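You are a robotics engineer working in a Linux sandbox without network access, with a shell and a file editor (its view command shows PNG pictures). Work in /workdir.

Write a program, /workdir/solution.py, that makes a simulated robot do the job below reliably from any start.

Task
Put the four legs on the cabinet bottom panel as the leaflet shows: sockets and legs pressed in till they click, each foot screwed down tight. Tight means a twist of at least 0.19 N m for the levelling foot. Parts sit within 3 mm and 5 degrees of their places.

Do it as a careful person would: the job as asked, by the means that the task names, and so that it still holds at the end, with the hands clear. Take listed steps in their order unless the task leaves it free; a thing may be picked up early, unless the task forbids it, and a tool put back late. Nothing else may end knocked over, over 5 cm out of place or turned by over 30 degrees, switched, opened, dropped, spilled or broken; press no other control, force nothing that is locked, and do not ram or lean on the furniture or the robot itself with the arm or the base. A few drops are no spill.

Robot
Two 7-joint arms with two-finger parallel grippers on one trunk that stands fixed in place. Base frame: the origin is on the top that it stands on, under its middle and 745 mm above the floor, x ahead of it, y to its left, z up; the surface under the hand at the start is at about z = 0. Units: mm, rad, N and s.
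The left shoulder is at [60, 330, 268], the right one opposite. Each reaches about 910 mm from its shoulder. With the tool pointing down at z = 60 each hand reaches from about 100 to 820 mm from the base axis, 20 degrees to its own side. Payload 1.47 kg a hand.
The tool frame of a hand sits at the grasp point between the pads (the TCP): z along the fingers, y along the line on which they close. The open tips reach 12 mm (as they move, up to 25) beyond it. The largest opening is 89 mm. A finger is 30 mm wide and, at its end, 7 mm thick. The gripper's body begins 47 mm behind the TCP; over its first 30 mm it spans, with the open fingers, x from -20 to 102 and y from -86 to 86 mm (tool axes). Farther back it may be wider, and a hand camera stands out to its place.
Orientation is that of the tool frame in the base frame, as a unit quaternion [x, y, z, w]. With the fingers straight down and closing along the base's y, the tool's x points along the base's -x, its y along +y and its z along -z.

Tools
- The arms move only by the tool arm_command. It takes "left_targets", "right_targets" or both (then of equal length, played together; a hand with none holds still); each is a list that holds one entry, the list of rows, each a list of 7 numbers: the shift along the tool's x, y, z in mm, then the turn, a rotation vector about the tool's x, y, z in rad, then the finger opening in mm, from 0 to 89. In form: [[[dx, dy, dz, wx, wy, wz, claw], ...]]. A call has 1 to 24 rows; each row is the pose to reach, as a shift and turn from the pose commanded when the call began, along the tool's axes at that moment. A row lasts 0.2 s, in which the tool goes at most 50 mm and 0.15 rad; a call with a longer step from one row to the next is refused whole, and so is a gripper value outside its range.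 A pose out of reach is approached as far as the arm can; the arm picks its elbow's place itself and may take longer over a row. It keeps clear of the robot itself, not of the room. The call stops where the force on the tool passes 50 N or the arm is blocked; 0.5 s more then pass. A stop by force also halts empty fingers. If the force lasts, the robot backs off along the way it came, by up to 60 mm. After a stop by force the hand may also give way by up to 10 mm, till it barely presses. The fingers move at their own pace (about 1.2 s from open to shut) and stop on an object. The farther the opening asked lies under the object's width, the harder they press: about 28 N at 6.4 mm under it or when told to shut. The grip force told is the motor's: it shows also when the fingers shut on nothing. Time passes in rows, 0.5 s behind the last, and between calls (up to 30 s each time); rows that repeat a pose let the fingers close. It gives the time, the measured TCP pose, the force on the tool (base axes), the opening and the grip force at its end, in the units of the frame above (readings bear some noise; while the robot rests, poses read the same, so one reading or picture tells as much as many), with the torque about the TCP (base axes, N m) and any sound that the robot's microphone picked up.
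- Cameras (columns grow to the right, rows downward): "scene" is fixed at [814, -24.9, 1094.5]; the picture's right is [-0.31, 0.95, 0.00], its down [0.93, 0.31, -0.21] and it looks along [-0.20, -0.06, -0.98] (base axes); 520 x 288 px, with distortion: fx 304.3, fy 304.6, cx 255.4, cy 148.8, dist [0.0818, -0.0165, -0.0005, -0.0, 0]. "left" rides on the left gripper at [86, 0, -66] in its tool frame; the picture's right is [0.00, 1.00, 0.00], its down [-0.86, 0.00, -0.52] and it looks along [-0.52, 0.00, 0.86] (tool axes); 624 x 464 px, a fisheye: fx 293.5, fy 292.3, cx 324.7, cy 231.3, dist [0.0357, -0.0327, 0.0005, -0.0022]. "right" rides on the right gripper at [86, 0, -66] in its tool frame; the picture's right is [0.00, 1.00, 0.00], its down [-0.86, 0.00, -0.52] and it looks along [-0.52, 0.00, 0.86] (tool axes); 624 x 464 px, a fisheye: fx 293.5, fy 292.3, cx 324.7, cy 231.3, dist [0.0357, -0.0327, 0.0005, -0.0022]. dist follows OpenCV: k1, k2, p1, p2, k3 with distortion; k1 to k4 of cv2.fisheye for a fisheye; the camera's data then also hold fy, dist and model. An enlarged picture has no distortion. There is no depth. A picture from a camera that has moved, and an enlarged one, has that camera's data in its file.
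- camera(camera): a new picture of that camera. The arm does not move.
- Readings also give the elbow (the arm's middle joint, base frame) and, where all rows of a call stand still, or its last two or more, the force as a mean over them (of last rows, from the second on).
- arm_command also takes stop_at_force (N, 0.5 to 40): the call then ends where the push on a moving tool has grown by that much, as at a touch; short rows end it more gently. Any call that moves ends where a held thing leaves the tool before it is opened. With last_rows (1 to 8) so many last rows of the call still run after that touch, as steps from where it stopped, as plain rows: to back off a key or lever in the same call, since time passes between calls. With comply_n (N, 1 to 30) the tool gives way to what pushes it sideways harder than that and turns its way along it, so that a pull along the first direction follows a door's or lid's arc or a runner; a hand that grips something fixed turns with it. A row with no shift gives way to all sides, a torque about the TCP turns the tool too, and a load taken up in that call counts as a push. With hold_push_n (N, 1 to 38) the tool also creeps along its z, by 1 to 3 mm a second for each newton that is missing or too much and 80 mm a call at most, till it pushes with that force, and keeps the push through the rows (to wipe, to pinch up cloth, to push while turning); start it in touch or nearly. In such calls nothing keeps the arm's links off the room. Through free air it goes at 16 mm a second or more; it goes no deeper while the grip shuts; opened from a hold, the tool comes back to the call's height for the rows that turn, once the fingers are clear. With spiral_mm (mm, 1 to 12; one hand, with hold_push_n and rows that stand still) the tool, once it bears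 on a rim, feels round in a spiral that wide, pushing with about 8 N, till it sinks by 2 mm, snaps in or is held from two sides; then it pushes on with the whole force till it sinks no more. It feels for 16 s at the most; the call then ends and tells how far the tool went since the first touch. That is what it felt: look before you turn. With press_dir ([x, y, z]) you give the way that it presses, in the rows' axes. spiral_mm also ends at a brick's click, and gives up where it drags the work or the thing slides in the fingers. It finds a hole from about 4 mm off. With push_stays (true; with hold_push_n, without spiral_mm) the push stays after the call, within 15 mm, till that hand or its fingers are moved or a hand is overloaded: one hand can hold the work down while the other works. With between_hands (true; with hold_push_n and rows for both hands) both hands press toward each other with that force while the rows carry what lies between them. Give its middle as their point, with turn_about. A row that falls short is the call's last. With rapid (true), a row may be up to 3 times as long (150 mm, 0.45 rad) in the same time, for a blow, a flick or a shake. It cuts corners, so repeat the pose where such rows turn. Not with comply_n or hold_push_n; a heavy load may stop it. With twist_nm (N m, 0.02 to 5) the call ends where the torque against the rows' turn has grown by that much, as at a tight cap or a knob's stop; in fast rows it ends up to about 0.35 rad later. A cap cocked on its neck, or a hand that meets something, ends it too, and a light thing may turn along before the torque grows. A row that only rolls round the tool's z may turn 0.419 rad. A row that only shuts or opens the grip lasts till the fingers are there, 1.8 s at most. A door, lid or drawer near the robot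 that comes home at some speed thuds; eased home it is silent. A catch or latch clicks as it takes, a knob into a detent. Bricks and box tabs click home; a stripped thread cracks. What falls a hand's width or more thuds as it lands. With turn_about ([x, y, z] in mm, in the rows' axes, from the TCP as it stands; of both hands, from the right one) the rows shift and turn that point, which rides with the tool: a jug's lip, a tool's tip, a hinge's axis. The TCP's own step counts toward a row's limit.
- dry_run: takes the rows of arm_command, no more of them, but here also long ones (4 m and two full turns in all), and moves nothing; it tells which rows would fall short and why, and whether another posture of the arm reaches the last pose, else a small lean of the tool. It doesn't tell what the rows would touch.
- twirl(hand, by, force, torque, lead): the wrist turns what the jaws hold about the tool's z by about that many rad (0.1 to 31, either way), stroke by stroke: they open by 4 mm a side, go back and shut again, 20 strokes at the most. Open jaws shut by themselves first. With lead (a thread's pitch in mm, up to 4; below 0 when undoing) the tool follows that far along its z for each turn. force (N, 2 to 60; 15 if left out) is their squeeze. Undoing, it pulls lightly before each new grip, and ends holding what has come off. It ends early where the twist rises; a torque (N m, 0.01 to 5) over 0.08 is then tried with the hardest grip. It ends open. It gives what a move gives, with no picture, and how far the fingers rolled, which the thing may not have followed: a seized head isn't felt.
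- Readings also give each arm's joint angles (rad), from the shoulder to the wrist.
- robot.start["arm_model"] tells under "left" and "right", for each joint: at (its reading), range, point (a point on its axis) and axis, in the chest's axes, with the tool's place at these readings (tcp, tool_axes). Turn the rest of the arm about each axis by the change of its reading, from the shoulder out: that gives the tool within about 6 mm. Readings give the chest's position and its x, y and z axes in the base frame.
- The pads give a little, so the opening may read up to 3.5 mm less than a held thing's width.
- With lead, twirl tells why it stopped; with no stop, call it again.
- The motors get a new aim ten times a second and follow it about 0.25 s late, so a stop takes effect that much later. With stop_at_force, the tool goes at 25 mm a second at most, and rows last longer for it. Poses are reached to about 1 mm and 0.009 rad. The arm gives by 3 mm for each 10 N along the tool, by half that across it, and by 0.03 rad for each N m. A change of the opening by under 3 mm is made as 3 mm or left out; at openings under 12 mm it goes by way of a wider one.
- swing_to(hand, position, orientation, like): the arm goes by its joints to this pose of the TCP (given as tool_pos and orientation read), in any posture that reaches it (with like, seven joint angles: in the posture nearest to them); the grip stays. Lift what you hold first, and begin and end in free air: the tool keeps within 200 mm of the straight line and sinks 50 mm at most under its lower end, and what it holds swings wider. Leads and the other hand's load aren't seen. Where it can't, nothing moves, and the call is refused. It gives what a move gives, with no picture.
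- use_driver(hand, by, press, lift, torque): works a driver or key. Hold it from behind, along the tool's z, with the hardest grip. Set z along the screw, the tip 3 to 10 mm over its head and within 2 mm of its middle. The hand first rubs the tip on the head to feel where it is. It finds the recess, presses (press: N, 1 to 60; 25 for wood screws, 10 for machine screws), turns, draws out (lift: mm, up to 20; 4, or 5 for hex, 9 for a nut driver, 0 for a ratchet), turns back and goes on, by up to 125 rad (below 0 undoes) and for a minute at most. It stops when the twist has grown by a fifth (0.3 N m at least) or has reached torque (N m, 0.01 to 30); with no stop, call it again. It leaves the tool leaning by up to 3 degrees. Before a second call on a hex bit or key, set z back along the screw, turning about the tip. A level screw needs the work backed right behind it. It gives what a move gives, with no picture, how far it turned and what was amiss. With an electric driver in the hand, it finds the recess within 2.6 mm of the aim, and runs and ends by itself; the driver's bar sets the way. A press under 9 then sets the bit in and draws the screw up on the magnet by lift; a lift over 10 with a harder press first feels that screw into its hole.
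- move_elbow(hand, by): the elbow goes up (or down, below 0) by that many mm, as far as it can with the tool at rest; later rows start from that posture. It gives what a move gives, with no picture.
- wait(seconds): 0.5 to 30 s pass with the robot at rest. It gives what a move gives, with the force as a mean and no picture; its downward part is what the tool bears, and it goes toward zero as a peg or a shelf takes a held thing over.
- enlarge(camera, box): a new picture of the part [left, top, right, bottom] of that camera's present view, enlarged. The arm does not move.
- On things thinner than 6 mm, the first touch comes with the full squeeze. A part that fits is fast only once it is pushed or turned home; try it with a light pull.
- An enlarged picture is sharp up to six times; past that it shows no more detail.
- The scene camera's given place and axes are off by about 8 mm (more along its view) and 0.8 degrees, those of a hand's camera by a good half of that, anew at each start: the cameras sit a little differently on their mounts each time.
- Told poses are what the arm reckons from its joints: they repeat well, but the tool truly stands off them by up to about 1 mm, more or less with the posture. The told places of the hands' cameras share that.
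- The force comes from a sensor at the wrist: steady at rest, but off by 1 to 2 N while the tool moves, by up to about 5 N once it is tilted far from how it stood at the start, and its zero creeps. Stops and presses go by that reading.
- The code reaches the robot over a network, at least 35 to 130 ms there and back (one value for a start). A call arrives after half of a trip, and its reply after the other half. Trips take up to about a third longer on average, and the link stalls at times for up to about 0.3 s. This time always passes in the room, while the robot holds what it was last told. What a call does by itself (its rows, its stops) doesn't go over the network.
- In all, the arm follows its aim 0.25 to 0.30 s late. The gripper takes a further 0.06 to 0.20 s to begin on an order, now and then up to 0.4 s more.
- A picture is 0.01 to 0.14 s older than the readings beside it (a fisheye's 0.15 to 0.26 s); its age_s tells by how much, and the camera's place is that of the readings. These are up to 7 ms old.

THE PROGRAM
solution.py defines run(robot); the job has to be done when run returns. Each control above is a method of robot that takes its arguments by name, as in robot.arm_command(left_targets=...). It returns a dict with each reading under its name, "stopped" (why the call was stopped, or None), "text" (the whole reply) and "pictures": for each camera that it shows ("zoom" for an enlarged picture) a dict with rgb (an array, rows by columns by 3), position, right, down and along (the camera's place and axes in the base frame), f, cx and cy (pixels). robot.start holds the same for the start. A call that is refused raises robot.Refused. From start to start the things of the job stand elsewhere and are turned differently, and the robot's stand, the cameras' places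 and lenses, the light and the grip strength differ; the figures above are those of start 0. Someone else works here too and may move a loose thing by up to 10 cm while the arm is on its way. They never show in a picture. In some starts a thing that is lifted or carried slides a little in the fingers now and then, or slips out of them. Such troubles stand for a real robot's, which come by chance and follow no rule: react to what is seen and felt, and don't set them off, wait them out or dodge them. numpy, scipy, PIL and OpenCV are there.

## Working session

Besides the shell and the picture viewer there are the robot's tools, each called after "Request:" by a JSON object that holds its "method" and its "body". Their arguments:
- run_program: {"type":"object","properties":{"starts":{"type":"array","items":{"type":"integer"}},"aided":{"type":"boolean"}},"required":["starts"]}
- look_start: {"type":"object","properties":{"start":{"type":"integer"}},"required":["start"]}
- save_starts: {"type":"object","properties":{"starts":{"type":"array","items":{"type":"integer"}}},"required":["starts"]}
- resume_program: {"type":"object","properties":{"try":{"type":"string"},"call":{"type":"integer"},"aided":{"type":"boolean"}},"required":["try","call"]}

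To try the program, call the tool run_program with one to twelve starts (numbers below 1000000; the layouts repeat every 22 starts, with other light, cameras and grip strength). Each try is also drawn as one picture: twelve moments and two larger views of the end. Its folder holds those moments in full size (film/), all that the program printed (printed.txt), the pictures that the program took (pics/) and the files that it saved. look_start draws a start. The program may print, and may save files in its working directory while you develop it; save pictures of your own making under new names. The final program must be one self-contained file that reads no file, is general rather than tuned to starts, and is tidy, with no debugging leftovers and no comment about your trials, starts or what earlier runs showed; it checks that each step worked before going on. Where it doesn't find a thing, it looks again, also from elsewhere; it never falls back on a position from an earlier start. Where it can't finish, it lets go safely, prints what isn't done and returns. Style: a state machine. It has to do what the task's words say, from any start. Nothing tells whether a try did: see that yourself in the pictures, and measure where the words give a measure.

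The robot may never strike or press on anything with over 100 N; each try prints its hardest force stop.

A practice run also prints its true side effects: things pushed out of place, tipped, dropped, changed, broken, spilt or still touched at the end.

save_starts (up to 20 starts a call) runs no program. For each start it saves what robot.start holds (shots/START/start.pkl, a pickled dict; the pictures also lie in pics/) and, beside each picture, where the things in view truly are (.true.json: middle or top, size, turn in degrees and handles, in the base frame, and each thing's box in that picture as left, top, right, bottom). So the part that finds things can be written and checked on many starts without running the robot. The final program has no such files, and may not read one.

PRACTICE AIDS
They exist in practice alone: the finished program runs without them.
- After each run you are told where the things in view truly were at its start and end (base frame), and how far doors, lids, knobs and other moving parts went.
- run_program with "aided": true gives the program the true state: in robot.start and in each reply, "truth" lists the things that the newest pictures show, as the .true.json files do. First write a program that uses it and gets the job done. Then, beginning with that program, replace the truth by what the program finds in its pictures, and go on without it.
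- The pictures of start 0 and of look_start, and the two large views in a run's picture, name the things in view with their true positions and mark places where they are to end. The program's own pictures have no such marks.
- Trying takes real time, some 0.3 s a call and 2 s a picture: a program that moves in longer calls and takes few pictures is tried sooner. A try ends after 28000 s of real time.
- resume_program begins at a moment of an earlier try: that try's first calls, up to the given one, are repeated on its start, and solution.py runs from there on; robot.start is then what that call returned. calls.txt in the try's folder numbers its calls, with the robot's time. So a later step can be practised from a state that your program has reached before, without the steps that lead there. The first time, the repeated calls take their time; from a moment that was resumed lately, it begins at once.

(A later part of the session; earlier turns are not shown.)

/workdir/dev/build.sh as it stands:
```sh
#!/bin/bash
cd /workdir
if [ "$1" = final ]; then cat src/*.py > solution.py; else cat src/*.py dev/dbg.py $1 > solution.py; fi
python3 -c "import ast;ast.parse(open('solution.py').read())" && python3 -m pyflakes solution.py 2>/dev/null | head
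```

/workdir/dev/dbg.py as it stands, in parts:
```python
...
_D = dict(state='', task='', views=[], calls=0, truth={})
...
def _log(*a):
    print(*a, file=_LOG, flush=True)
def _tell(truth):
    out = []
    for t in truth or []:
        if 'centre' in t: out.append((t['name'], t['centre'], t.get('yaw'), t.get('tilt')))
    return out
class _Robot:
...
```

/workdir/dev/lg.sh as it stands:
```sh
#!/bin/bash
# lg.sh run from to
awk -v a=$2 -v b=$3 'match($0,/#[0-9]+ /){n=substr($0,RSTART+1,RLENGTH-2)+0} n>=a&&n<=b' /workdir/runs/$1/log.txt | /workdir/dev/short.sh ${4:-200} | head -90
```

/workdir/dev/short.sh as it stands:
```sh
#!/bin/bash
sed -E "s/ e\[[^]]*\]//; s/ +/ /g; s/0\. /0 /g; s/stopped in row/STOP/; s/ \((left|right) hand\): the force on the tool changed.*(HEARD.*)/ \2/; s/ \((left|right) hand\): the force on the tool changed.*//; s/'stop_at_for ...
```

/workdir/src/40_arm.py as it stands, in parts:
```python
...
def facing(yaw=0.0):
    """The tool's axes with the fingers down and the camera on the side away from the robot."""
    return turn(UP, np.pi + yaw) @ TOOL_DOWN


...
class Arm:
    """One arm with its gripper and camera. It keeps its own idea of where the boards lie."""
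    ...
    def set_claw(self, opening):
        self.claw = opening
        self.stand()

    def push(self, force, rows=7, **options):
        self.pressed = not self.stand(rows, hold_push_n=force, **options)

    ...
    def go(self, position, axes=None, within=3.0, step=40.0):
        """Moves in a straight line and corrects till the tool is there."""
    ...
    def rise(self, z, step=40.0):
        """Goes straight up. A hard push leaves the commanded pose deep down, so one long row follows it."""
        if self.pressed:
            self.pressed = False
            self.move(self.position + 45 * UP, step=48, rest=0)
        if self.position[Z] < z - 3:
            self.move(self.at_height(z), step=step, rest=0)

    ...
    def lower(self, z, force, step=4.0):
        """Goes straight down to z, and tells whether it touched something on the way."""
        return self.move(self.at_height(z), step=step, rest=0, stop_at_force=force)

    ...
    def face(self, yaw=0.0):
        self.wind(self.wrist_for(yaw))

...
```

Request:
{"method": "resume_program", "body": {"try": "065_start41", "call": 764, "aided": true}}

```text
start 41: the program ran to its end; ended at 1254 s after 68 calls; force stops 0; side effects: none; picture: runs/069_start41/film.png
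truly, at the start (base frame, mm): leg socket middle [578.0, -537.0, 31.0], turned 88.0 degrees; cabinet leg middle [388.0, -530.0, 59.0], turned 88.0 degrees; levelling foot middle [483.0, -534.0, 27.0], turned 88.0 degrees; leg socket middle [581.0, -445.0, 31.0], turned 88.0 degrees; cabinet leg middle [392.0, -438.0, 59.0], turned 88.0 degrees; levelling foot middle [486.0, -442.0, 27.0], turned 88.0 degrees; leg socket middle [560.0, 189.0, 31.0], turned 91.0 degrees; cabinet leg middle [370.0, 185.0, 59.0], turned 91.0 degrees; levelling foot middle [465.0, 187.0, 27.0], turned 91.0 degrees; leg socket middle [558.0, 281.0, 31.0], turned 91.0 degrees; cabinet leg middle [368.0, 277.0, 59.0], turned 91.0 degrees; levelling foot middle [463.0, 279.0, 27.0], turned 91.0 degrees; cabinet base leaflet middle [191.0, -52.0, 133.0], turned 87.0 degrees; leg holder middle [464.0, 233.0, 11.0], turned 91.0 degrees; cabinet bottom panel middle [485.0, -125.0, 9.0], turned 90.0 degrees; leg holder middle [485.0, -488.0, 11.0], turned 88.0 degrees
truly, at the end (base frame, mm): leg socket middle [405.0, -295.0, 27.0], turned 90.0 degrees; cabinet leg middle [405.0, -295.0, 79.0], turned -111.0 degrees; levelling foot middle [483.0, -534.0, 27.0], turned 88.0 degrees; leg socket middle [565.0, -296.0, 27.0], turned 90.0 degrees; cabinet leg middle [565.0, -295.0, 79.0], turned 91.0 degrees; levelling foot middle [486.0, -442.0, 27.0], turned 88.0 degrees; leg socket middle [566.0, 44.0, 27.0], turned 90.0 degrees; cabinet leg middle [565.0, 44.0, 79.0], turned 87.0 degrees; levelling foot middle [565.0, 44.0, 129.0], turned 97.0 degrees; leg socket middle [406.0, 44.0, 27.0], turned -90.0 degrees; cabinet leg middle [406.0, 44.0, 79.0], turned 92.0 degrees; levelling foot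 middle [406.0, 44.0, 129.0], turned 33.0 degrees; cabinet base leaflet middle [191.0, -52.0, 133.0], turned 87.0 degrees; cabinet bottom panel middle [485.0, -125.0, 9.0], turned 90.0 degrees; leg holder middle [464.0, 233.0, 11.0], turned 91.0 degrees; leg holder middle [485.0, -488.0, 11.0], turned 88.0 degrees
```

```bash
cd /workdir; dev/short.sh 200 < runs/069_start41/log.txt | grep -v " 68. \]\| 60.\]\| 57.\]"
```

```text
 #6 1173.9 l n2 [0 0 0 0 0 0 0.] -> [406.0, 44.0, 150.0] tilt[2 0] F[-0.5, -0.1, 0.8] T[0.02, -0.09, 0.01] g55.2 j7 0.70 
 #7 1175.2 l n3 [ 0.01 -0 -3. 0 0 0 0 ] -> [405.8, 43.8, 152.9] tilt[2 0] F[-0.3, -0.3, -0.3] T[0.05, -0.06, 0.0] g55.2 j7 0.70 
 TRUE [('leg', [405.0, 44.0, 83.0], 91.0, 0), ('foot', [405.0, 44.0, 133.0], 31.0, 0)]
 #9 1176.6 l n3 [-0.01 0 4.9 0 0 0 0 ] {saf: 4} -> [405.7, 43.9, 149.9] tilt[2 0] F[-0.3, 0.1, 0.9] T[0.01, -0.05, 0.0] g55.2 j7 0.70 STOP 3
 #10 1178.7 l n7 [0 0 0 0 0 0 0.] {push: 23, 'comply_n': 1.5} -> [408.2, 42.7, 148.3] tilt[8 4] F[-2.8, 2.4, 23.0] T[0.05, -0.16, 0.01] g54.8 j7 0.71 
 #11 1180.7 l n7 [0 0 0 0 0 0 0.] {push: 28, 'comply_n': 1.5} -> [406.6, 43.3, 147.4] tilt[12 0] F[-1.7, 1.1, 27.9] T[0.06, -0.04, -0.01] g54.8 j7 0.71 
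 TRUE [('leg', [406.0, 44.0, 78.0], 91.0, 0), ('foot', [406.0, 44.0, 128.0], 32.0, 0)]
 #13 1182.8 l n2 [ 0 0 0 0 0 0 75.] -> [406.4, 43.6, 147.6] tilt[10 2] F[-0.6, -0.1, 0.4] T[0.02, -0.1, 0.0] g74.4 j7 0.71 
 #14 1183.6 l n1 [ 0.45 -0.09 -45. 0 0 0 75. ] -> [401.5, 47.8, 174.7] tilt[-6 10] F[-0.3, -0.1, 0.3] T[0.03, -0.05, 0.0] g74.4 j7 0.68 
 #15 1184.4 l n1 [ -0.15 -0.25 -25.3 0 0 0 75. ] -> [401.7, 47.5, 200.9] tilt[-6 10] F[0.2, -0.1, 0.4] T[0.02, 0.01, 0.01] g74.4 j7 0.67 
 TRUE [('leg', [406.0, 44.0, 79.0], 91.0, 0), ('foot', [406.0, 44.0, 129.0], 32.0, 0)]
 #23 1194.0 l n2 [0 0 0 0 0 0 0.] -> [405.9, 43.9, 150.1] tilt[-2 2] F[-0.5, -0.2, 0.5] T[0.03, -0.07, 0.0] g55.2 j7 0.71 
 #24 1195.7 l n5 [-0.01 -0.01 -7. 0 0 0 0 ] -> [405.8, 44.1, 157.2] tilt[-2 2] F[-0.3, -0.2, -0.5] T[0.03, -0.05, -0.01] g55.2 j7 0.70 
 TRUE [('leg', [406.0, 44.0, 85.0], 91.0, 0), ('foot', [406.0, 44.0, 135.0], 32.0, 0)]
 #26 1197.3 l n5 [0.02 0.02 9.2 0 0 0 0 ] {saf: 4} -> [406.3, 44.2, 151.8] tilt[-4 4] F[-0.8, 0.1, 0.9] T[0.07, -0.04, 0.0] g55.2 j7 0.71 STOP 5
 #27 1199.3 l n7 [0 0 0 0 0 0 0.] {push: 23, 'comply_n': 1.5} -> [408.4, 42.9, 150.0] tilt[6 8] F[-2.6, 1.9, 23.1] T[0.1, -0.15, 0.01] g55.2 j7 0.72 
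 #28 1201.3 l n7 [0 0 0 0 0 0 0.] {push: 28, 'comply_n': 1.5} -> [406.6, 43.5, 149.1] tilt[6 4] F[-2.1, 1.2, 27.5] T[0.03, -0.04, -0.02] g54.8 j7 0.72 
 TRUE [('leg', [406.0, 44.0, 78.0], 92.0, 0), ('foot', [406.0, 44.0, 128.0], 32.0, 0)]
 #30 1203.7 l n2 [ 0 0 0 0 0 0 75.] -> [406.3, 43.9, 149.2] tilt[6 4] F[-0.1, -0.1, 0.6] T[0.02, -0.04, 0.01] g74.4 j7 0.71 
 #31 1204.5 l n1 [ 0.27 -0.18 -45. 0 0 0 75. ] -> [401.4, 47.6, 177.4] tilt[-12 16] F[-0.4, -0.2, 0.4] T[0.03, -0.06, -0.01] g74.4 j7 0.69 
 #32 1205.3 l n1 [ -0.27 -0.36 -22.6 0 0 0 75. ] -> [401.4, 47.3, 200.4] tilt[-14 18] F[0.0, -0.2, 0.4] T[0.03, -0.02, -0.01] g74.4 j7 0.68 
 TRUE [('leg', [406.0, 44.0, 79.0], 92.0, 0), ('foot', [406.0, 44.0, 129.0], 32.0, 0)]
 #40 1214.9 l n2 [0 0 0 0 0 0 0.] -> [405.9, 44.0, 150.9] tilt[-2 0] F[-0.4, -0.2, 0.9] T[0.03, -0.06, 0.01] g55.2 j7 0.70 
 #41 1217.3 l n9 [ -0.03 -0 -14. 0 0 0 0 ] -> [405.9, 44.0, 164.9] tilt[-2 0] F[-0.1, -0.2, -0.5] T[0.03, -0.03, 0.0] g55.2 j7 0.70 
 TRUE [('leg', [406.0, 44.0, 92.0], 92.0, 0), ('foot', [406.0, 44.0, 142.0], 32.0, 0)]
 #43 1219.8 l n9 [ 0.03 0 16.9 0 0 0 0 ] {saf: 4} -> [406.0, 43.9, 152.6] tilt[-4 2] F[-0.9, 0.3, 1.2] T[0.05, -0.04, 0.01] g55.2 j7 0.70 STOP 9
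 #44 1221.8 l n7 [0 0 0 0 0 0 0.] {push: 23, 'comply_n': 1.5} -> [408.4, 43.2, 150.6] tilt[10 2] F[-2.5, 0.9, 21.4] T[0.04, -0.11, 0.0] g54.8 j7 0.71 
 #45 1223.9 l n7 [0 0 0 0 0 0 0.] {push: 28, 'comply_n': 1.5} -> [406.4, 43.6, 149.9] tilt[16 -2] F[-1.7, 0.7, 25.7] T[0.04, -0.09, -0.02] g54.8 j7 0.71 
 TRUE [('leg', [406.0, 44.0, 78.0], 92.0, 0), ('foot', [406.0, 44.0, 128.0], 32.0, 0)]
 #47 1226.2 l n2 [ 0 0 0 0 0 0 75.] -> [406.2, 43.9, 150.0] tilt[16 -2] F[-0.2, -0.1, 0.6] T[0.01, -0.05, 0.01] g74.4 j7 0.71 
 #48 1227.0 l n1 [ 0.72 0.09 -44.99 0 0 0 75. ] -> [402.5, 48.0, 178.4] tilt[-6 14] F[-0.1, -0.5, 0.5] T[0.07, -0.04, 0.0] g74.4 j7 0.69 
 #49 1227.8 l n1 [ -0.13 -0.3 -21.6 0 0 0 75. ] -> [401.9, 47.6, 199.5] tilt[-8 14] F[-0.4, -0.2, 0.3] T[0.03, -0.07, 0.0] g74.4 j7 0.68 
 TRUE [('leg', [406.0, 44.0, 79.0], 92.0, 0), ('foot', [406.0, 44.0, 129.0], 33.0, 0)]
 #58 1238.6 l n2 [0 0 0 0 0 0 0.] -> [405.7, 44.4, 150.6] tilt[4 0] F[-0.4, -0.2, 0.5] T[0.03, -0.06, 0.0] g54.8 j7 0.70 
 #59 1242.2 l n15 [ 0.1 0 -26. 0 0 0 0 ] -> [405.8, 44.3, 176.6] tilt[4 0] F[-0.3, -0.2, -0.5] T[0.04, -0.06, 0.0] g54.8 j7 0.69 
 TRUE [('leg', [406.0, 44.0, 105.0], 92.0, 0), ('foot', [406.0, 45.0, 155.0], 32.0, 0)]
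 #61 1246.0 l n15 [-0.11 0 28.6 0 0 0 0 ] {saf: 4} -> [405.9, 44.1, 152.0] tilt[4 2] F[-0.5, 0.0, 1.0] T[0.04, -0.05, 0.0] g54.8 j7 0.70 STOP 15
 #62 1248.0 l n7 [0 0 0 0 0 0 0.] {push: 23, 'comply_n': 1.5} -> [408.0, 43.1, 150.2] tilt[10 6] F[-2.7, 1.0, 21.1] T[0.04, -0.16, 0.01] g54.8 j7 0.71 
 #63 1250.0 l n7 [0 0 0 0 0 0 0.] {push: 28, 'comply_n': 1.5} -> [406.5, 43.5, 149.4] tilt[14 2] F[-3.0, 0.2, 25.9] T[0.01, -0.11, -0.01] g54.8 j7 0.71 
 TRUE [('leg', [406.0, 44.0, 78.0], 92.0, 0), ('foot', [407.0, 44.0, 128.0], 33.0, 0)]
 #65 1252.4 l n2 [ 0 0 0 0 0 0 75.] -> [406.2, 43.8, 149.5] tilt[14 2] F[-0.2, -0.2, 0.5] T[0.02, -0.05, 0.01] g74.4 j7 0.71 
 #66 1253.2 l n1 [ 0.63 -0.09 -45. 0 0 0 75. ] -> [402.6, 48.1, 178.0] tilt[-2 8] F[-0.2, -0.1, 0.4] T[0.02, -0.04, -0.01] g74.4 j7 0.69 
 #67 1254.0 l n1 [ -0.04 -0.18 -22. 0 0 0 75. ] -> [402.7, 47.8, 200.5] tilt[-6 14] F[-0.4, 0.0, 0.5] T[0.01, -0.07, 0.0] g74.4 j7 0.68 
 TRUE [('leg', [406.0, 44.0, 79.0], 92.0, 0), ('foot', [406.0, 44.0, 129.0], 33.0, 0)]
```

```bash
cd /workdir; cat > /tmp/e1.py <<'E'


def run(robot):
    arm = Arm(_Robot(robot), 'left'); _D['job'] = None
    def tr():
        r = arm.robot.camera(camera='left'); _log('   TRUE', [t for t in _tell(r['truth']) if abs(t[1][0]-405) < 9 and abs(t[1][1]-45) < 9])
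    for claw, dy in ((0., 0.), (20., 0.), (70., 38.5)):
        arm.set_claw(claw)
        arm.go([405.5, 44.4 + dy, 195], facing(0), within=1.0)
        arm.go([405.5, 44.4 + dy, 183], facing(0), within=.5)
        arm.lower(160, 2, step=1)
        for f in (10, 18, 26, 36):
            arm.push(f, comply_n=1.0)
            if arm.clicked: break
        tr()
        try: arm.rise(200)
        except Setback as e: _log(e)
        tr()
        if arm.clicked: break
E
dev/build.sh /tmp/e1.py
```

```text
(no output)
```

Request:
{"method": "resume_program", "body": {"try": "065_start41", "call": 764, "aided": true}}

```text
start 41: the program ran to its end; ended at 1216 s after 35 calls; force stops 0; side effects: none; picture: runs/070_start41/film.png
truly, at the start (base frame, mm): leg socket middle [578.0, -537.0, 31.0], turned 88.0 degrees; cabinet leg middle [388.0, -530.0, 59.0], turned 88.0 degrees; levelling foot middle [483.0, -534.0, 27.0], turned 88.0 degrees; leg socket middle [581.0, -445.0, 31.0], turned 88.0 degrees; cabinet leg middle [392.0, -438.0, 59.0], turned 88.0 degrees; levelling foot middle [486.0, -442.0, 27.0], turned 88.0 degrees; leg socket middle [560.0, 189.0, 31.0], turned 91.0 degrees; cabinet leg middle [370.0, 185.0, 59.0], turned 91.0 degrees; levelling foot middle [465.0, 187.0, 27.0], turned 91.0 degrees; leg socket middle [558.0, 281.0, 31.0], turned 91.0 degrees; cabinet leg middle [368.0, 277.0, 59.0], turned 91.0 degrees; levelling foot middle [463.0, 279.0, 27.0], turned 91.0 degrees; cabinet base leaflet middle [191.0, -52.0, 133.0], turned 87.0 degrees; leg holder middle [464.0, 233.0, 11.0], turned 91.0 degrees; cabinet bottom panel middle [485.0, -125.0, 9.0], turned 90.0 degrees; leg holder middle [485.0, -488.0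, 11.0], turned 88.0 degrees
truly, at the end (base frame, mm): leg socket middle [405.0, -295.0, 27.0], turned 90.0 degrees; cabinet leg middle [405.0, -295.0, 79.0], turned -111.0 degrees; levelling foot middle [483.0, -534.0, 27.0], turned 88.0 degrees; leg socket middle [565.0, -295.0, 27.0], turned 90.0 degrees; cabinet leg middle [565.0, -295.0, 79.0], turned 91.0 degrees; levelling foot middle [486.0, -442.0, 27.0], turned 88.0 degrees; leg socket middle [566.0, 44.0, 27.0], turned 90.0 degrees; cabinet leg middle [565.0, 44.0, 79.0], turned 87.0 degrees; levelling foot middle [565.0, 44.0, 129.0], turned 97.0 degrees; leg socket middle [406.0, 45.0, 27.0], turned -90.0 degrees; cabinet leg middle [406.0, 45.0, 80.0], turned 91.0 degrees; levelling foot middle [406.0, 45.0, 130.0], turned 31.0 degrees; cabinet base leaflet middle [191.0, -52.0, 133.0], turned 87.0 degrees; leg holder middle [464.0, 233.0, 11.0], turned 91.0 degrees; cabinet bottom panel middle [485.0, -125.0, 9.0], turned 90.0 degrees; leg holder middle [485.0, -488.0, 11.0], turned 88.0 degrees
```

```bash
cd /workdir; dev/short.sh 200 < runs/070_start41/log.txt
```

```text
 #1 1167.3 l n2 [0 0 0 0 0 0 0.] -> [402.1, 48.5, 199.1] tilt[-22 18] F[-0.4, -0.1, 0.4] T[0.01, -0.08, 0.0] g0.0 j7 0.67 
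 #2 1168.3 l n2 [ 3.51 4.16 3.95 -0.02 0.02 0 0 ] -> [405.3, 44.2, 194.9] tilt[2 0] F[-0.1, -0.3, 0.5] T[0.05, -0.02, 0.0] g0.0 j7 0.67 
 #3 1169.3 l n2 [ 0.18 -0.2 11.9 0 0 0 0 ] -> [405.3, 44.8, 183.2] tilt[2 0] F[-0.5, -0.1, 0.3] T[0.02, -0.08, 0.01] g0.0 j7 0.68 
 #4 1171.7 l n22 [-0.05 0 23.2 0 0 0 0 ] {saf: 2} -> [406.0, 44.1, 175.6] tilt[2 0] F[-0.5, -0.4, 1.3] T[0.07, -0.06, 0.0] g0.0 j7 0.68 STOP 9
 #5 1173.7 l n7 [0 0 0 0 0 0 0.] {push: 10, 'comply_n': 1.0} -> [406.5, 43.4, 175.4] tilt[-2 -4] F[-0.5, 0.6, 10.4] T[0.12, -0.07, 0.0] g0.0 j7 0.68 
 #6 1175.8 l n7 [0 0 0 0 0 0 0.] {push: 18, 'comply_n': 1.0} -> [407.7, 42.8, 175.0] tilt[-8 -4] F[-0.9, 0.1, 18.3] T[0.1, -0.01, 0.0] g0.0 j7 0.68 
 #7 1177.8 l n7 [0 0 0 0 0 0 0.] {push: 26, 'comply_n': 1.0} -> [407.0, 43.6, 173.7] tilt[-8 2] F[-1.4, 0.9, 25.8] T[0.06, -0.17, 0.0] g0.0 j7 0.69 
 #8 1179.8 l n7 [0 0 0 0 0 0 0.] {push: 36, 'comply_n': 1.0} -> [406.3, 44.1, 173.9] tilt[ 0 -6] F[0.7, -0.7, 33.9] T[0.07, -0.1, 0.0] g0.0 j7 0.68 
 TRUE [('leg', [406.0, 44.0, 78.0], 91.0, 0), ('foot', [406.0, 44.0, 128.0], 32.0, 0)]
 #10 1180.8 l n1 [ 0 0.27 -45. 0 0 0 0 ] -> [400.1, 48.6, 196.0] tilt[-26 14] F[-0.2, -0.4, 0.7] T[0.06, -0.06, -0.01] g0.0 j7 0.67 
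 #11 1181.6 l n1 [-0.1 -0.06 -4. 0 0 0 0 ] -> [399.7, 48.6, 200.2] tilt[-28 16] F[-0.4, -0.2, 0.6] T[0.04, -0.08, -0.01] g0.0 j7 0.67 
 TRUE [('leg', [406.0, 45.0, 80.0], 91.0, 0), ('foot', [406.0, 45.0, 130.0], 32.0, 0)]
 #13 1183.3 l n2 [ 0 0 0 0 0 0 20.] -> [399.8, 48.5, 200.2] tilt[-26 16] F[-0.2, -0.4, 0.5] T[0.06, -0.04, -0.01] g20.0 j7 0.67 
 #14 1184.3 l n2 [ 5.84 4.17 4.98 -0.02 0.03 0 20 ] -> [405.5, 44.5, 195.6] tilt[-4 0] F[-0.4, 0.0, 0.6] T[0.0, -0.08, 0.0] g20.0 j7 0.67 
 #15 1185.3 l n2 [ 0.05 0.1 12.6 0 0 0 20 ] -> [405.5, 44.2, 182.2] tilt[-4 0] F[-0.3, -0.3, 0.5] T[0.03, -0.05, 0.0] g20.0 j7 0.68 
 #16 1187.7 l n22 [ 0.09 -0 22.2 0 0 0 20 ] {saf: 2} -> [406.2, 44.1, 176.5] tilt[-4 0] F[-0.7, -0.1, 1.1] T[0.03, -0.11, 0.01] g20.0 j7 0.68 STOP 9
 #17 1189.7 l n7 [ 0 0 0 0 0 0 20.] {push: 10, 'comply_n': 1.0} -> [406.5, 43.7, 176.3] tilt[-4 4] F[-1.3, 0.0, 10.8] T[0.07, 0.04, 0.0] g20.0 j7 0.69 
 #18 1191.7 l n7 [ 0 0 0 0 0 0 20.] {push: 18, 'comply_n': 1.0} -> [407.1, 42.7, 176.0] tilt[-6 8] F[-1.2, 0.1, 18.2] T[0.02, 0.0, 0.0] g20.0 j7 0.70 
 #19 1193.7 l n7 [ 0 0 0 0 0 0 20.] {push: 26, 'comply_n': 1.0} -> [406.7, 43.1, 174.7] tilt[-6 8] F[-1.7, 1.2, 26.5] T[0.06, -0.09, 0.0] g20.8 j7 0.70 
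 #20 1196.3 l n7 [ 0 0 0 0 0 0 20.] {push: 36, 'comply_n': 1.0} -> [406.4, 41.2, 173.6] tilt[ 0 -2] F[-0.5, -2.9, 35.5] T[-0.12, -0.01, -0.09] g22.8 j7 0.69 
 TRUE [('leg', [406.0, 45.0, 78.0], 91.0, 0), ('foot', [406.0, 45.0, 128.0], 32.0, 0)]
 #22 1197.3 l n1 [ 0 0.09 -45. 0 0 0 20 ] -> [400.0, 47.6, 195.8] tilt[-28 20] F[-0.4, -0.5, 0.6] T[0.07, -0.08, -0.01] g20.0 j7 0.68 STOP 1 (left hand): the held thing left the tool; the commanded po
STOP 1 (left hand): the held thing left the tool; the commanded pose is now the measured one
 TRUE [('leg', [406.0, 45.0, 80.0], 91.0, 0), ('foot', [405.0, 45.0, 130.0], 32.0, 0)]
 #24 1199.2 l n2 [ 0 0 0 0 0 0 70.] -> [399.9, 47.5, 195.5] tilt[-30 20] F[-0.2, -0.5, 0.6] T[0.07, -0.04, 0.0] g70.4 j7 0.68 
 #25 1200.2 l n2 [ 5.55 -35.4 1.04 -0.02 0.03 0 70 ] -> [405.7, 83.0, 195.3] tilt[-4 0] F[-0.3, -0.5, 0.5] T[0.07, -0.06, 0.0] g70.4 j7 0.58 
 #26 1201.3 l n2 [-0.15 0.1 12.3 0 0 0 70 ] -> [405.6, 82.9, 182.6] tilt[-4 2] F[-0.3, 0.0, 0.5] T[0.0, -0.06, 0.0] g70.4 j7 0.59 
 #27 1205.0 l n22 [ 0.09 0.05 22.6 0 0 0 70 ] {saf: 2} -> [406.2, 82.9, 169.8] tilt[-2 0] F[-0.2, -0.3, 1.5] T[-0.01, -0.09, 0.01] g70.4 j7 0.59 STOP 16
 #28 1207.1 l n7 [ 0 0 0 0 0 0 70.] {push: 10, 'comply_n': 1.0} -> [406.2, 81.1, 164.2] tilt[ 4 -28] F[-0.5, -1.6, 5.8] T[-0.14, -0.02, -0.01] g72.0 j7 0.57 
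 #29 1209.1 l n7 [ 0 0 0 0 0 0 70.] {push: 18, 'comply_n': 1.0} -> [406.2, 75.2, 147.6] tilt[ -4 -56] F[0.0, -3.7, 7.1] T[-0.14, -0.02, 0.01] g73.2 j7 0.55 
 #30 1211.1 l n7 [ 0 0 0 0 0 0 70.] {push: 26, 'comply_n': 1.0} -> [407.9, 68.9, 120.6] tilt[ 4 -62] F[-1.7, -1.8, 16.1] T[-0.21, -0.04, 0.0] g76.0 j7 0.57 
 #31 1213.1 l n7 [ 0 0 0 0 0 0 70.] {push: 36, 'comply_n': 1.0} -> [407.3, 59.0, 118.1] tilt[ 10 -120] F[-3.9, -1.4, 34.8] T[-0.48, -0.05, -0.06] g76.0 j7 0.52 
 TRUE [('leg', [406.0, 45.0, 78.0], 91.0, 0), ('foot', [406.0, 45.0, 128.0], 31.0, 0)]
 #33 1214.0 l n1 [ 0.47 5.39 -44.67 0 0 0 70 ] -> [401.3, 63.9, 142.0] tilt[-14 -90] F[-0.9, 0.5, 3.2] T[-0.04, -0.07, 0.0] g72.4 j7 0.53 
 #34 1215.7 l n2 [ -0.8 5.22 -57.76 0 0 0 70 ] -> [401.2, 64.3, 200.2] tilt[-20 -90] F[-0.1, -0.3, 0.3] T[0.04, -0.02, 0.01] g70.0 j7 0.52 
 TRUE [('leg', [406.0, 45.0, 80.0], 91.0, 0), ('foot', [406.0, 45.0, 130.0], 31.0, 0)]
```

```bash
cd /workdir; dev/lg.sh 065_start41 720 745 170 | grep -v locate; cat > /tmp/e1.py <<'E'


def run(robot):
    arm = Arm(_Robot(robot), 'left'); _D['job'] = None
    def tr():
        r = arm.robot.camera(camera='left'); _log('   TRUE', [t for t in _tell(r['truth']) if abs(t[1][0]-405) < 9 and abs(t[1][1]-45) < 9])
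    arm.claw = 38.
    arm.rise(195); arm.face(0.)
    for i, claw in enumerate((38., 0., 0.)):
        arm.set_claw(claw)
        arm.go([405.5, 44.4, 195], facing(0), within=1.0)
        arm.go([405.5, 44.4, 187], facing(0), within=.5)
        arm.lower(165, 2, step=1)
        if i == 0: arm.push(26, rows=10)
        else:
            for f in (18, 26, 33):
                arm.push(f, comply_n=1.0)
                if arm.clicked: break
        tr()
        try: arm.rise(200)
        except Setback as e: _log(e)
        tr()
        if arm.clicked: break
E
dev/build.sh /tmp/e1.py
```

```text
 #720 1109.0 l n2 [-0.67 -0.09 1.6 0 0 0 38. ] -> [405.4, 43.9, 182.5] tilt[-1 -4] F[-0.7, -0.3, 0.4] T[0.04, -0.12, 0.0] g38.4 j7 2.36 
 #721 1111.1 l n8 [ 0.03 0.01 7.6 0 0 0 38. ] {saf: 1.5} -> [405.8, 43.7, 177.7] tilt[-1 -4] F[-0.6, 0.0, 1.1] T[0.02, -0.09, 0.01] g38.4 j7 2.36 STOP 7
 #722 1114.5 l n12 [ 0 0 0 0 0 4.7 38. ] {push: np.float64(3.0)} -> [405.1, 43.3, 176.0] tilt[-2 -6] F[-1.8, 0.0, 2.9] T[0.14, -0.09, 0.04] g38.4 j7 -2.35 
 #723 1115.5 l n2 [ 0.02 -0.04 -7. 0 0 0 38. ] -> [405.0, 43.9, 182.3] tilt[-4 -6] F[-0.6, -0.2, 0.2] T[0.02, -0.09, 0.0] g38.4 j7 -2.35 
 #724 1118.5 l n12 [ 0 0 0 0 0 -4.7 38. ] -> [405.1, 43.7, 182.7] tilt[ 2 -4] F[-0.6, -0.4, 0.2] T[0.06, -0.1, 0.0] g38.4 j7 2.36 
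 #725 1119.5 l n2 [ 0.38 0.33 2.2 0 0 0 38. ] -> [405.8, 44.2, 180.7] tilt[ 3 -3] F[-0.5, -0.1, 0.3] T[0.02, -0.09, 0.0] g38.4 j7 2.35 
 #726 1121.5 l n8 [ 0.02 -0.02 7.7 0 0 0 38. ] {saf: 1.5} -> [406.1, 44.0, 175.9] tilt[ 3 -3] F[-0.5, -0.4, 0.9] T[0.09, -0.08, -0.01] g38.4 j7 2.36 STOP 7
 #727 1124.4 l n10 [ 0 0 0 0 0 3.93 38. ] {push: np.float64(2.9)} -> [405.7, 44.0, 174.8] tilt[-4 -6] F[-1.0, -0.8, 1.2] T[0.04, -0.13, -0.01] g38.4 j7 -1.58 
 #728 1125.4 l n2 [ 0.05 -0.01 -7. 0 0 0 38. ] -> [406.0, 44.0, 181.3] tilt[-4 -6] F[-0.4, -0.4, 0.2] T[0.05, -0.07, 0.0] g38.4 j7 -1.58 
TIGHTEN the near left foot
 #729 1127.3 l n6 [ 0 0 0 0 0 -2.26 68. ] -> [405.8, 44.3, 181.0] tilt[-2 -6] F[-0.6, 0.0, 0.4] T[0.0, -0.1, 0.01] g68.4 j7 0.68 
 #730 1129.5 l n8 [ 0.06 -0.19 31.75 0 0 0 68. ] {saf: 3} -> [405.5, 43.9, 149.3] tilt[-4 -6] F[-0.3, -0.2, 0.6] T[0.03, -0.07, 0.01] g68.4 j7 0.70 
 #731 1130.6 l n2 [ 0 0 0 0 0 0 68.] -> [405.6, 43.8, 149.5] tilt[-2 -6] F[-0.4, -0.3, 0.6] T[0.04, -0.07, 0.01] g68.4 j7 0.70 
 #732 look 138 left [('leg', [405.0, 45.0, 79.0], 90.0, 0), ('foot', [405.0, 45.0, 129.0], 47.0, 0)]
 off centre -0.8
 #733 1132.1 l n4 [ 0.18 -0.64 0 0 0 0 68. ] -> [405.7, 43.9, 149.6] tilt[-2 -6] F[-0.5, -0.4, 0.3] T[0.06, -0.1, 0.0] g68.4 j7 0.70 
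 #734 look 139 left [('leg', [405.0, 45.0, 79.0], 90.0, 0), ('foot', [405.0, 45.0, 129.0], 47.0, 0)]
 off centre -0.69
 #735 1133.6 l n4 [ 0.1 -0.55 0 0 0 0 68. ] -> [406.0, 45.3, 149.5] tilt[-2 -6] F[-0.5, -0.5, 0.3] T[0.07, -0.09, 0.01] g68.4 j7 0.70 
 #736 look 140 left [('leg', [405.0, 45.0, 79.0], 90.0, 0), ('foot', [405.0, 45.0, 129.0], 47.0, 0)]
 off centre 0.7
 #737 1135.2 l n4 [ 0.07 0.56 0 0 0 0 68. ] -> [406.0, 45.1, 149.4] tilt[-2 -6] F[-0.5, -0.3, 0.4] T[0.05, -0.08, 0.01] g68.4 j7 0.70 
 #738 look 141 left [('leg', [405.0, 45.0, 79.0], 90.0, 0), ('foot', [405.0, 45.0, 129.0], 47.0, 0)]
 off centre 0.54
 #739 1136.7 l n4 [ 0.06 0.43 0 0 0 0 68. ] -> [405.9, 43.9, 149.4] tilt[-2 -6] F[-0.4, -0.2, 0.6] T[0.05, -0.07, 0.0] g68.4 j7 0.70 
 #740 look 142 left [('leg', [405.0, 45.0, 79.0], 90.0, 0), ('foot', [405.0, 45.0, 129.0], 47.0, 0)]
 off centre -0.37
 #741 1138.2 l n4 [-0.35 -0.3 0 0 0 0 68. ] -> [405.8, 43.9, 149.4] tilt[-2 -6] F[-0.3, -0.5, 0.5] T[0.08, -0.06, 0.0] g68.4 j7 0.70 
 #742 look 143 left [('leg', [405.0, 45.0, 79.0], 90.0, 0), ('foot', [405.0, 45.0, 129.0], 47.0, 0)]
 off centre -0.63
 #743 1139.8 l n4 [-0.04 -0.5 0 0 0 0 68. ] -> [405.9, 45.3, 149.2] tilt[-2 -6] F[-0.6, -0.3, 0.5] T[0.05, -0.1, 0.01] g68.4 j7 0.70 
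 #744 look 144 left [('leg', [405.0, 45.0, 79.0], 90.0, 0), ('foot', [405.0, 45.0, 129.0], 47.0, 0)]
 off centre 0.69
 #745 1141.3 l n4 [-0.12 0.55 0 0 0 0 68. ] -> [405.1, 44.6, 149.4] tilt[-2 -6] F[-0.7, -0.2, 0.2] T[0.03, -0.11, 0.01] g68.4 j7 0.70 
```

Request:
{"method": "resume_program", "body": {"try": "065_start41", "call": 724, "aided": true}}

```text
start 41: the program ran to its end; ended at 1131 s after 9 calls; force stops 0; side effects: none; picture: runs/071_start41/film.png
truly, at the start (base frame, mm): leg socket middle [578.0, -537.0, 31.0], turned 88.0 degrees; cabinet leg middle [388.0, -530.0, 59.0], turned 88.0 degrees; levelling foot middle [483.0, -534.0, 27.0], turned 88.0 degrees; leg socket middle [581.0, -445.0, 31.0], turned 88.0 degrees; cabinet leg middle [392.0, -438.0, 59.0], turned 88.0 degrees; levelling foot middle [486.0, -442.0, 27.0], turned 88.0 degrees; leg socket middle [560.0, 189.0, 31.0], turned 91.0 degrees; cabinet leg middle [370.0, 185.0, 59.0], turned 91.0 degrees; levelling foot middle [465.0, 187.0, 27.0], turned 91.0 degrees; leg socket middle [558.0, 281.0, 31.0], turned 91.0 degrees; cabinet leg middle [368.0, 277.0, 59.0], turned 91.0 degrees; levelling foot middle [463.0, 279.0, 27.0], turned 91.0 degrees; cabinet base leaflet middle [191.0, -52.0, 133.0], turned 87.0 degrees; leg holder middle [464.0, 233.0, 11.0], turned 91.0 degrees; cabinet bottom panel middle [485.0, -125.0, 9.0], turned 90.0 degrees; leg holder middle [485.0, -488.0, 11.0], turned 88.0 degrees
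truly, at the end (base frame, mm): leg socket middle [405.0, -295.0, 27.0], turned 90.0 degrees; cabinet leg middle [405.0, -295.0, 79.0], turned -111.0 degrees; levelling foot middle [483.0, -534.0, 27.0], turned 88.0 degrees; leg socket middle [565.0, -295.0, 27.0], turned 90.0 degrees; cabinet leg middle [565.0, -295.0, 79.0], turned 91.0 degrees; levelling foot middle [486.0, -442.0, 27.0], turned 88.0 degrees; leg socket middle [565.0, 44.0, 27.0], turned 90.0 degrees; cabinet leg middle [565.0, 44.0, 79.0], turned 87.0 degrees; levelling foot middle [565.0, 44.0, 129.0], turned 97.0 degrees; leg socket middle [405.0, 44.0, 27.0], turned -90.0 degrees; cabinet leg middle [406.0, 44.0, 79.0], turned 90.0 degrees; levelling foot middle [406.0, 44.0, 130.0], turned -159.0 degrees; cabinet base leaflet middle [191.0, -52.0, 133.0], turned 87.0 degrees; cabinet bottom panel middle [485.0, -125.0, 9.0], turned 90.0 degrees; leg holder middle [464.0, 233.0, 11.0], turned 91.0 degrees; leg holder middle [485.0, -488.0, 11.0], turned 88.0 degrees
truly, parts that move: vice handle turns from 0 (shut) to 4900 (open) degrees: 0 at the start, 0 to 0 on the way, 0 at the end
heard pop   # 6
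```

```bash
cd /workdir; dev/short.sh 200 < runs/071_start41/log.txt
```

```text
 #1 1119.3 l n1 [ -0.05 0.01 -12.1 0 0 0 38. ] -> [404.7, 43.8, 195.1] tilt[ 2 -4] F[-0.5, -0.2, 0.1] T[0.04, -0.09, -0.01] g38.4 j7 2.35 
 #2 1120.9 l n5 [ 0 0 0 0 0 1.67 38. ] -> [405.0, 43.9, 194.7] tilt[-4 -8] F[-0.8, -0.4, 0.6] T[0.06, -0.13, 0.0] g38.4 j7 0.67 
 #3 1121.9 l n2 [ 0 0 0 0 0 0 38.] -> [404.9, 43.8, 194.8] tilt[-4 -8] F[-0.7, -0.2, 0.5] T[0.04, -0.12, 0.0] g38.4 j7 0.67 
 #4 1123.0 l n2 [ 0.63 -0.66 7.79 0.01 0 0 38. ] -> [406.0, 44.0, 186.8] tilt[ 0 -2] F[-0.5, -0.4, 0.1] T[0.06, -0.09, 0.0] g38.4 j7 0.68 
 #5 1126.3 l n22 [ 0 -0.04 21.8 0 0 0 38. ] {saf: 2} -> [406.4, 44.3, 175.8] tilt[0 0] F[-0.5, -0.2, 1.1] T[0.04, -0.08, 0.0] g38.4 j7 0.69 STOP 14
 #6 1129.5 l n10 [ 0 0 0 0 0 0 38.] {push: 26} -> [408.4, 43.3, 174.7] tilt[0 0] F[-3.7, 3.3, 21.8] T[0.39, 0.17, -0.01] g40.8 j7 0.69 HEARD pop
 TRUE [('leg', [406.0, 44.0, 78.0], 90.0, 0), ('foot', [407.0, 44.0, 130.0], -159.0, 0)]
 #8 1130.7 l n1 [ 0 0 -45. 0 0 0 38.] -> [406.0, 44.0, 207.0] tilt[-2 2] F[-0.5, -0.3, 0.6] T[0.05, -0.08, 0.0] g37.6 j7 0.68 STOP 1 (left hand): the held thing left the tool; the commanded pose is no
STOP 1 (left hand): the held thing left the tool; the commanded pose is now the measured one
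 TRUE [('leg', [406.0, 44.0, 79.0], 90.0, 0), ('foot', [406.0, 44.0, 130.0], -159.0, 0)]
```

```bash
cd /workdir; cat > /tmp/e1.py <<'E'


def run(robot):
    arm = Arm(_Robot(robot), 'left'); _D['job'] = None
    def tr():
        r = arm.robot.camera(camera='left'); _log('   TRUE', [t for t in _tell(r['truth']) if abs(t[1][0]-405) < 9 and abs(t[1][1]-45) < 9])
    arm.claw = 38.
    arm.pressed = True
    try: arm.rise(200)
    except Setback as e: _log(e)
    tr()
    print(arm.last_sound)
E
dev/build.sh /tmp/e1.py; sed -n 8p runs/071_start41/log.txt;  grep -n "#76[2-4] " runs/065_start41/log.txt
```

```text
  #8 1130.7 l n1 [  0.   0. -45.   0.   0.   0.  38.]  -> [406.0, 44.0, 207.0] tilt[-2  2] F[-0.5, -0.3, 0.6] T[0.05, -0.08, 0.0] g37.6 j7 0.68 e[0.29 -0.05 0.40] stopped in row 1 (left hand): the held thing left the tool; the commanded pose is now the measured one HEARD snap
1040:  #762 1162.5 l n10 [ 0.  0.  0.  0.  0.  0. 38.] {'hold_push_n': 23} -> [407.9, 43.4, 174.0] tilt[2 2] F[-5.7, 5.0, 24.4] T[0.47, 0.39, 0.02] g36.4 j7 0.69 e[0.26 0.00 0.43]  HEARD pop
1041:  #763 1164.5 l n7 [ 0.  0.  0.  0.  0.  0. 38.] {'hold_push_n': 32, 'comply_n': 1.5} -> [407.0, 43.5, 173.7] tilt[0 4] F[-1.5, 0.7, 31.9] T[0.04, 0.0, 0.0] g37.2 j7 0.69 e[0.27 0.00 0.43]  
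1043:  #764 1165.5 l n1 [ -0.    -0.18 -45.     0.     0.     0.    38.  ]  -> [402.0, 48.3, 199.2] tilt[-22  18] F[-0.4, 0.0, 0.6] T[0.0, -0.09, 0.0] g38.4 j7 0.67 e[0.26 -0.04 0.42] stopped in row 1 (left hand): the held thing left the tool; the commanded pose is now the measured one 
```

Request:
{"method": "resume_program", "body": {"try": "065_start41", "call": 762, "aided": true}}

```text
start 41: the program ran to its end; ended at 1163 s after 2 calls; force stops 0; side effects: none; picture: runs/072_start41/film.png
truly, at the start (base frame, mm): leg socket middle [578.0, -537.0, 31.0], turned 88.0 degrees; cabinet leg middle [388.0, -530.0, 59.0], turned 88.0 degrees; levelling foot middle [483.0, -534.0, 27.0], turned 88.0 degrees; leg socket middle [581.0, -445.0, 31.0], turned 88.0 degrees; cabinet leg middle [392.0, -438.0, 59.0], turned 88.0 degrees; levelling foot middle [486.0, -442.0, 27.0], turned 88.0 degrees; leg socket middle [560.0, 189.0, 31.0], turned 91.0 degrees; cabinet leg middle [370.0, 185.0, 59.0], turned 91.0 degrees; levelling foot middle [465.0, 187.0, 27.0], turned 91.0 degrees; leg socket middle [558.0, 281.0, 31.0], turned 91.0 degrees; cabinet leg middle [368.0, 277.0, 59.0], turned 91.0 degrees; levelling foot middle [463.0, 279.0, 27.0], turned 91.0 degrees; cabinet base leaflet middle [191.0, -52.0, 133.0], turned 87.0 degrees; leg holder middle [464.0, 233.0, 11.0], turned 91.0 degrees; cabinet bottom panel middle [485.0, -125.0, 9.0], turned 90.0 degrees; leg holder middle [485.0, -488.0, 11.0], turned 88.0 degrees
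truly, at the end (base frame, mm): leg socket middle [405.0, -295.0, 27.0], turned 90.0 degrees; cabinet leg middle [405.0, -295.0, 79.0], turned -111.0 degrees; levelling foot middle [483.0, -534.0, 27.0], turned 88.0 degrees; leg socket middle [565.0, -295.0, 27.0], turned 90.0 degrees; cabinet leg middle [565.0, -295.0, 79.0], turned 91.0 degrees; levelling foot middle [486.0, -442.0, 27.0], turned 88.0 degrees; leg socket middle [565.0, 44.0, 27.0], turned 90.0 degrees; cabinet leg middle [565.0, 44.0, 79.0], turned 87.0 degrees; levelling foot middle [565.0, 44.0, 129.0], turned 97.0 degrees; leg socket middle [405.0, 44.0, 27.0], turned -90.0 degrees; cabinet leg middle [406.0, 44.0, 79.0], turned 90.0 degrees; levelling foot middle [406.0, 44.0, 129.0], turned 30.0 degrees; cabinet base leaflet middle [191.0, -52.0, 133.0], turned 87.0 degrees; cabinet bottom panel middle [485.0, -125.0, 9.0], turned 90.0 degrees; leg holder middle [464.0, 233.0, 11.0], turned 91.0 degrees; leg holder middle [485.0, -488.0, 11.0], turned 88.0 degrees
snap
```

```bash
cd /workdir; cat runs/072_start41/log.txt
```

```text
  #1 1163.4 l n1 [  0.09  -0.09 -45.     0.     0.     0.    38.  ]  -> [405.3, 44.7, 205.7] tilt[ 2 -8] F[-0.4, -0.3, 0.4] T[0.04, -0.07, 0.0] g38.0 j7 0.66 e[0.26 -0.06 0.42] stopped in row 1 (left hand): the held thing left the tool; the commanded pose is now the measured one HEARD snap
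stopped in row 1 (left hand): the held thing left the tool; the commanded pose is now the measured one
   TRUE [('leg socket', [405.0, 44.0, 27.0], -90.0, 0), ('cabinet leg', [406.0, 44.0, 79.0], 90.0, 0), ('levelling foot', [406.0, 44.0, 129.0], 30.0, 0)]
```

```bash
cd /workdir; for r in runs/*; do if [ -f $r/printed.txt ] && ! grep -q "on purpose" $r/printed.txt; then n=$(grep -c "slipped out\|left the tool\|has gone\|thud" $r/printed.txt); if [ $n -gt 0 ]; then echo "$r: $(grep 'slipped out\|left the tool\|has gone\|thud' $r/printed.txt | cut -c1-110 | head -3 | tr '\n' '|')"; fi; fi; done; echo; for r in runs/*; do c=$(wc -l < $r/calls.txt); if [ $c -gt 400 ] && ! grep -q "on purpose" $r/printed.txt; then echo -n "$(basename $r) "; fi; done; echo; grep -h "held moved" runs/0[3-6]*/printed.txt | wc -l
```

```text
runs/007_start2: twirl 134.0 [564.6, 96.3, 146.0] F [-0.1, -0.2, 0.0] T [0.03, -0.01, -0.01] gap 0.0 23.0 the grip shut on noth|
runs/032_start24: heard thud aim the near right socket # 165|
runs/032_start25: heard thud aim the near right socket # 155|
runs/033_start31: heard thud aim the far left socket # 63|At the far left socket: stopped in row 5 (left hand): the held thing left the tool; the commanded pose is now |
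runs/040_start32: heard thud give_up the far left foot # 302|
runs/040_start34: At the near left leg: it has gone|
runs/040_start35: At the near right foot: stopped in row 1 (right hand): the held thing left the tool; the commanded pose is now|
runs/040_start36: At the far left foot: stopped in row 1 (left hand): the held thing left the tool; the commanded pose is now th|
runs/040_start37: At the far left foot: stopped in row 1 (left hand): the held thing left the tool; the commanded pose is now th|
runs/041_start41: At the far right foot: stopped in row 2 (right hand): the held thing left the tool; the commanded pose is now |
runs/041_start45: At the near right foot: stopped in row 1 (right hand): the held thing left the tool; the commanded pose is now|At the near right foot: stopped in row 1 (right hand): the held thing left the tool; the commanded pose is now|At the near right foot: stopped in row 1 (right hand): the held thing left the tool; the commanded pose is now|
runs/051_start56: heard thud grip the far left socket # 63|heard thud grip the near left socket # 76|heard thud grip the far right socket # 91|
runs/051_start57: heard thud grip the far left socket # 62|heard thud grip the far right socket # 90|heard thud grip the far left leg # 117|
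runs/051_start58: heard thud grip the far left socket # 62|heard thud grip the near left socket # 75|heard thud grip the far left leg # 119|
runs/051_start59: heard thud grip the far left socket # 62|heard thud grip the near left socket # 75|heard thud grip the far right socket # 90|
runs/059_start43: heard thud aim the near right socket # 138|At the near right socket: stopped in row 4 (right hand): the held thing left the tool; the commanded pose is n|

033_start26 033_start29 033_start30 038_start27 039_start27 040_start33 040_start35 041_start38 041_start39 041_start40 041_start41 041_start42 041_start43 041_start44 041_start45 042_start38 043_start43 044_start41 045_start39 046_start41 047_start39 048_start41 049_start39 050_start46 050_start47 050_start48 050_start49 050_start50 050_start51 050_start52 050_start53 050_start54 050_start55 055_start60 055_start61 055_start62 055_start63 055_start64 055_start65 058_start100 058_start101 058_start102 058_start103 058_start104 058_start105 058_start106 058_start107 058_start60 058_start62 059_start102 059_start43 059_start50 059_start52 060_start100 060_start102 060_start43 060_start50 060_start52 060_start55 061_start200 061_start201 061_start202 061_start203 061_start204 061_start205 061_start206 061_start208 061_start209 063_start102 063_start202 063_start206 063_start210 064_start102 064_start202 064_start206 064_start50 066_start41 067_start41 068_start41 069_start41 070_start41 071_start41 072_start41 
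36
```

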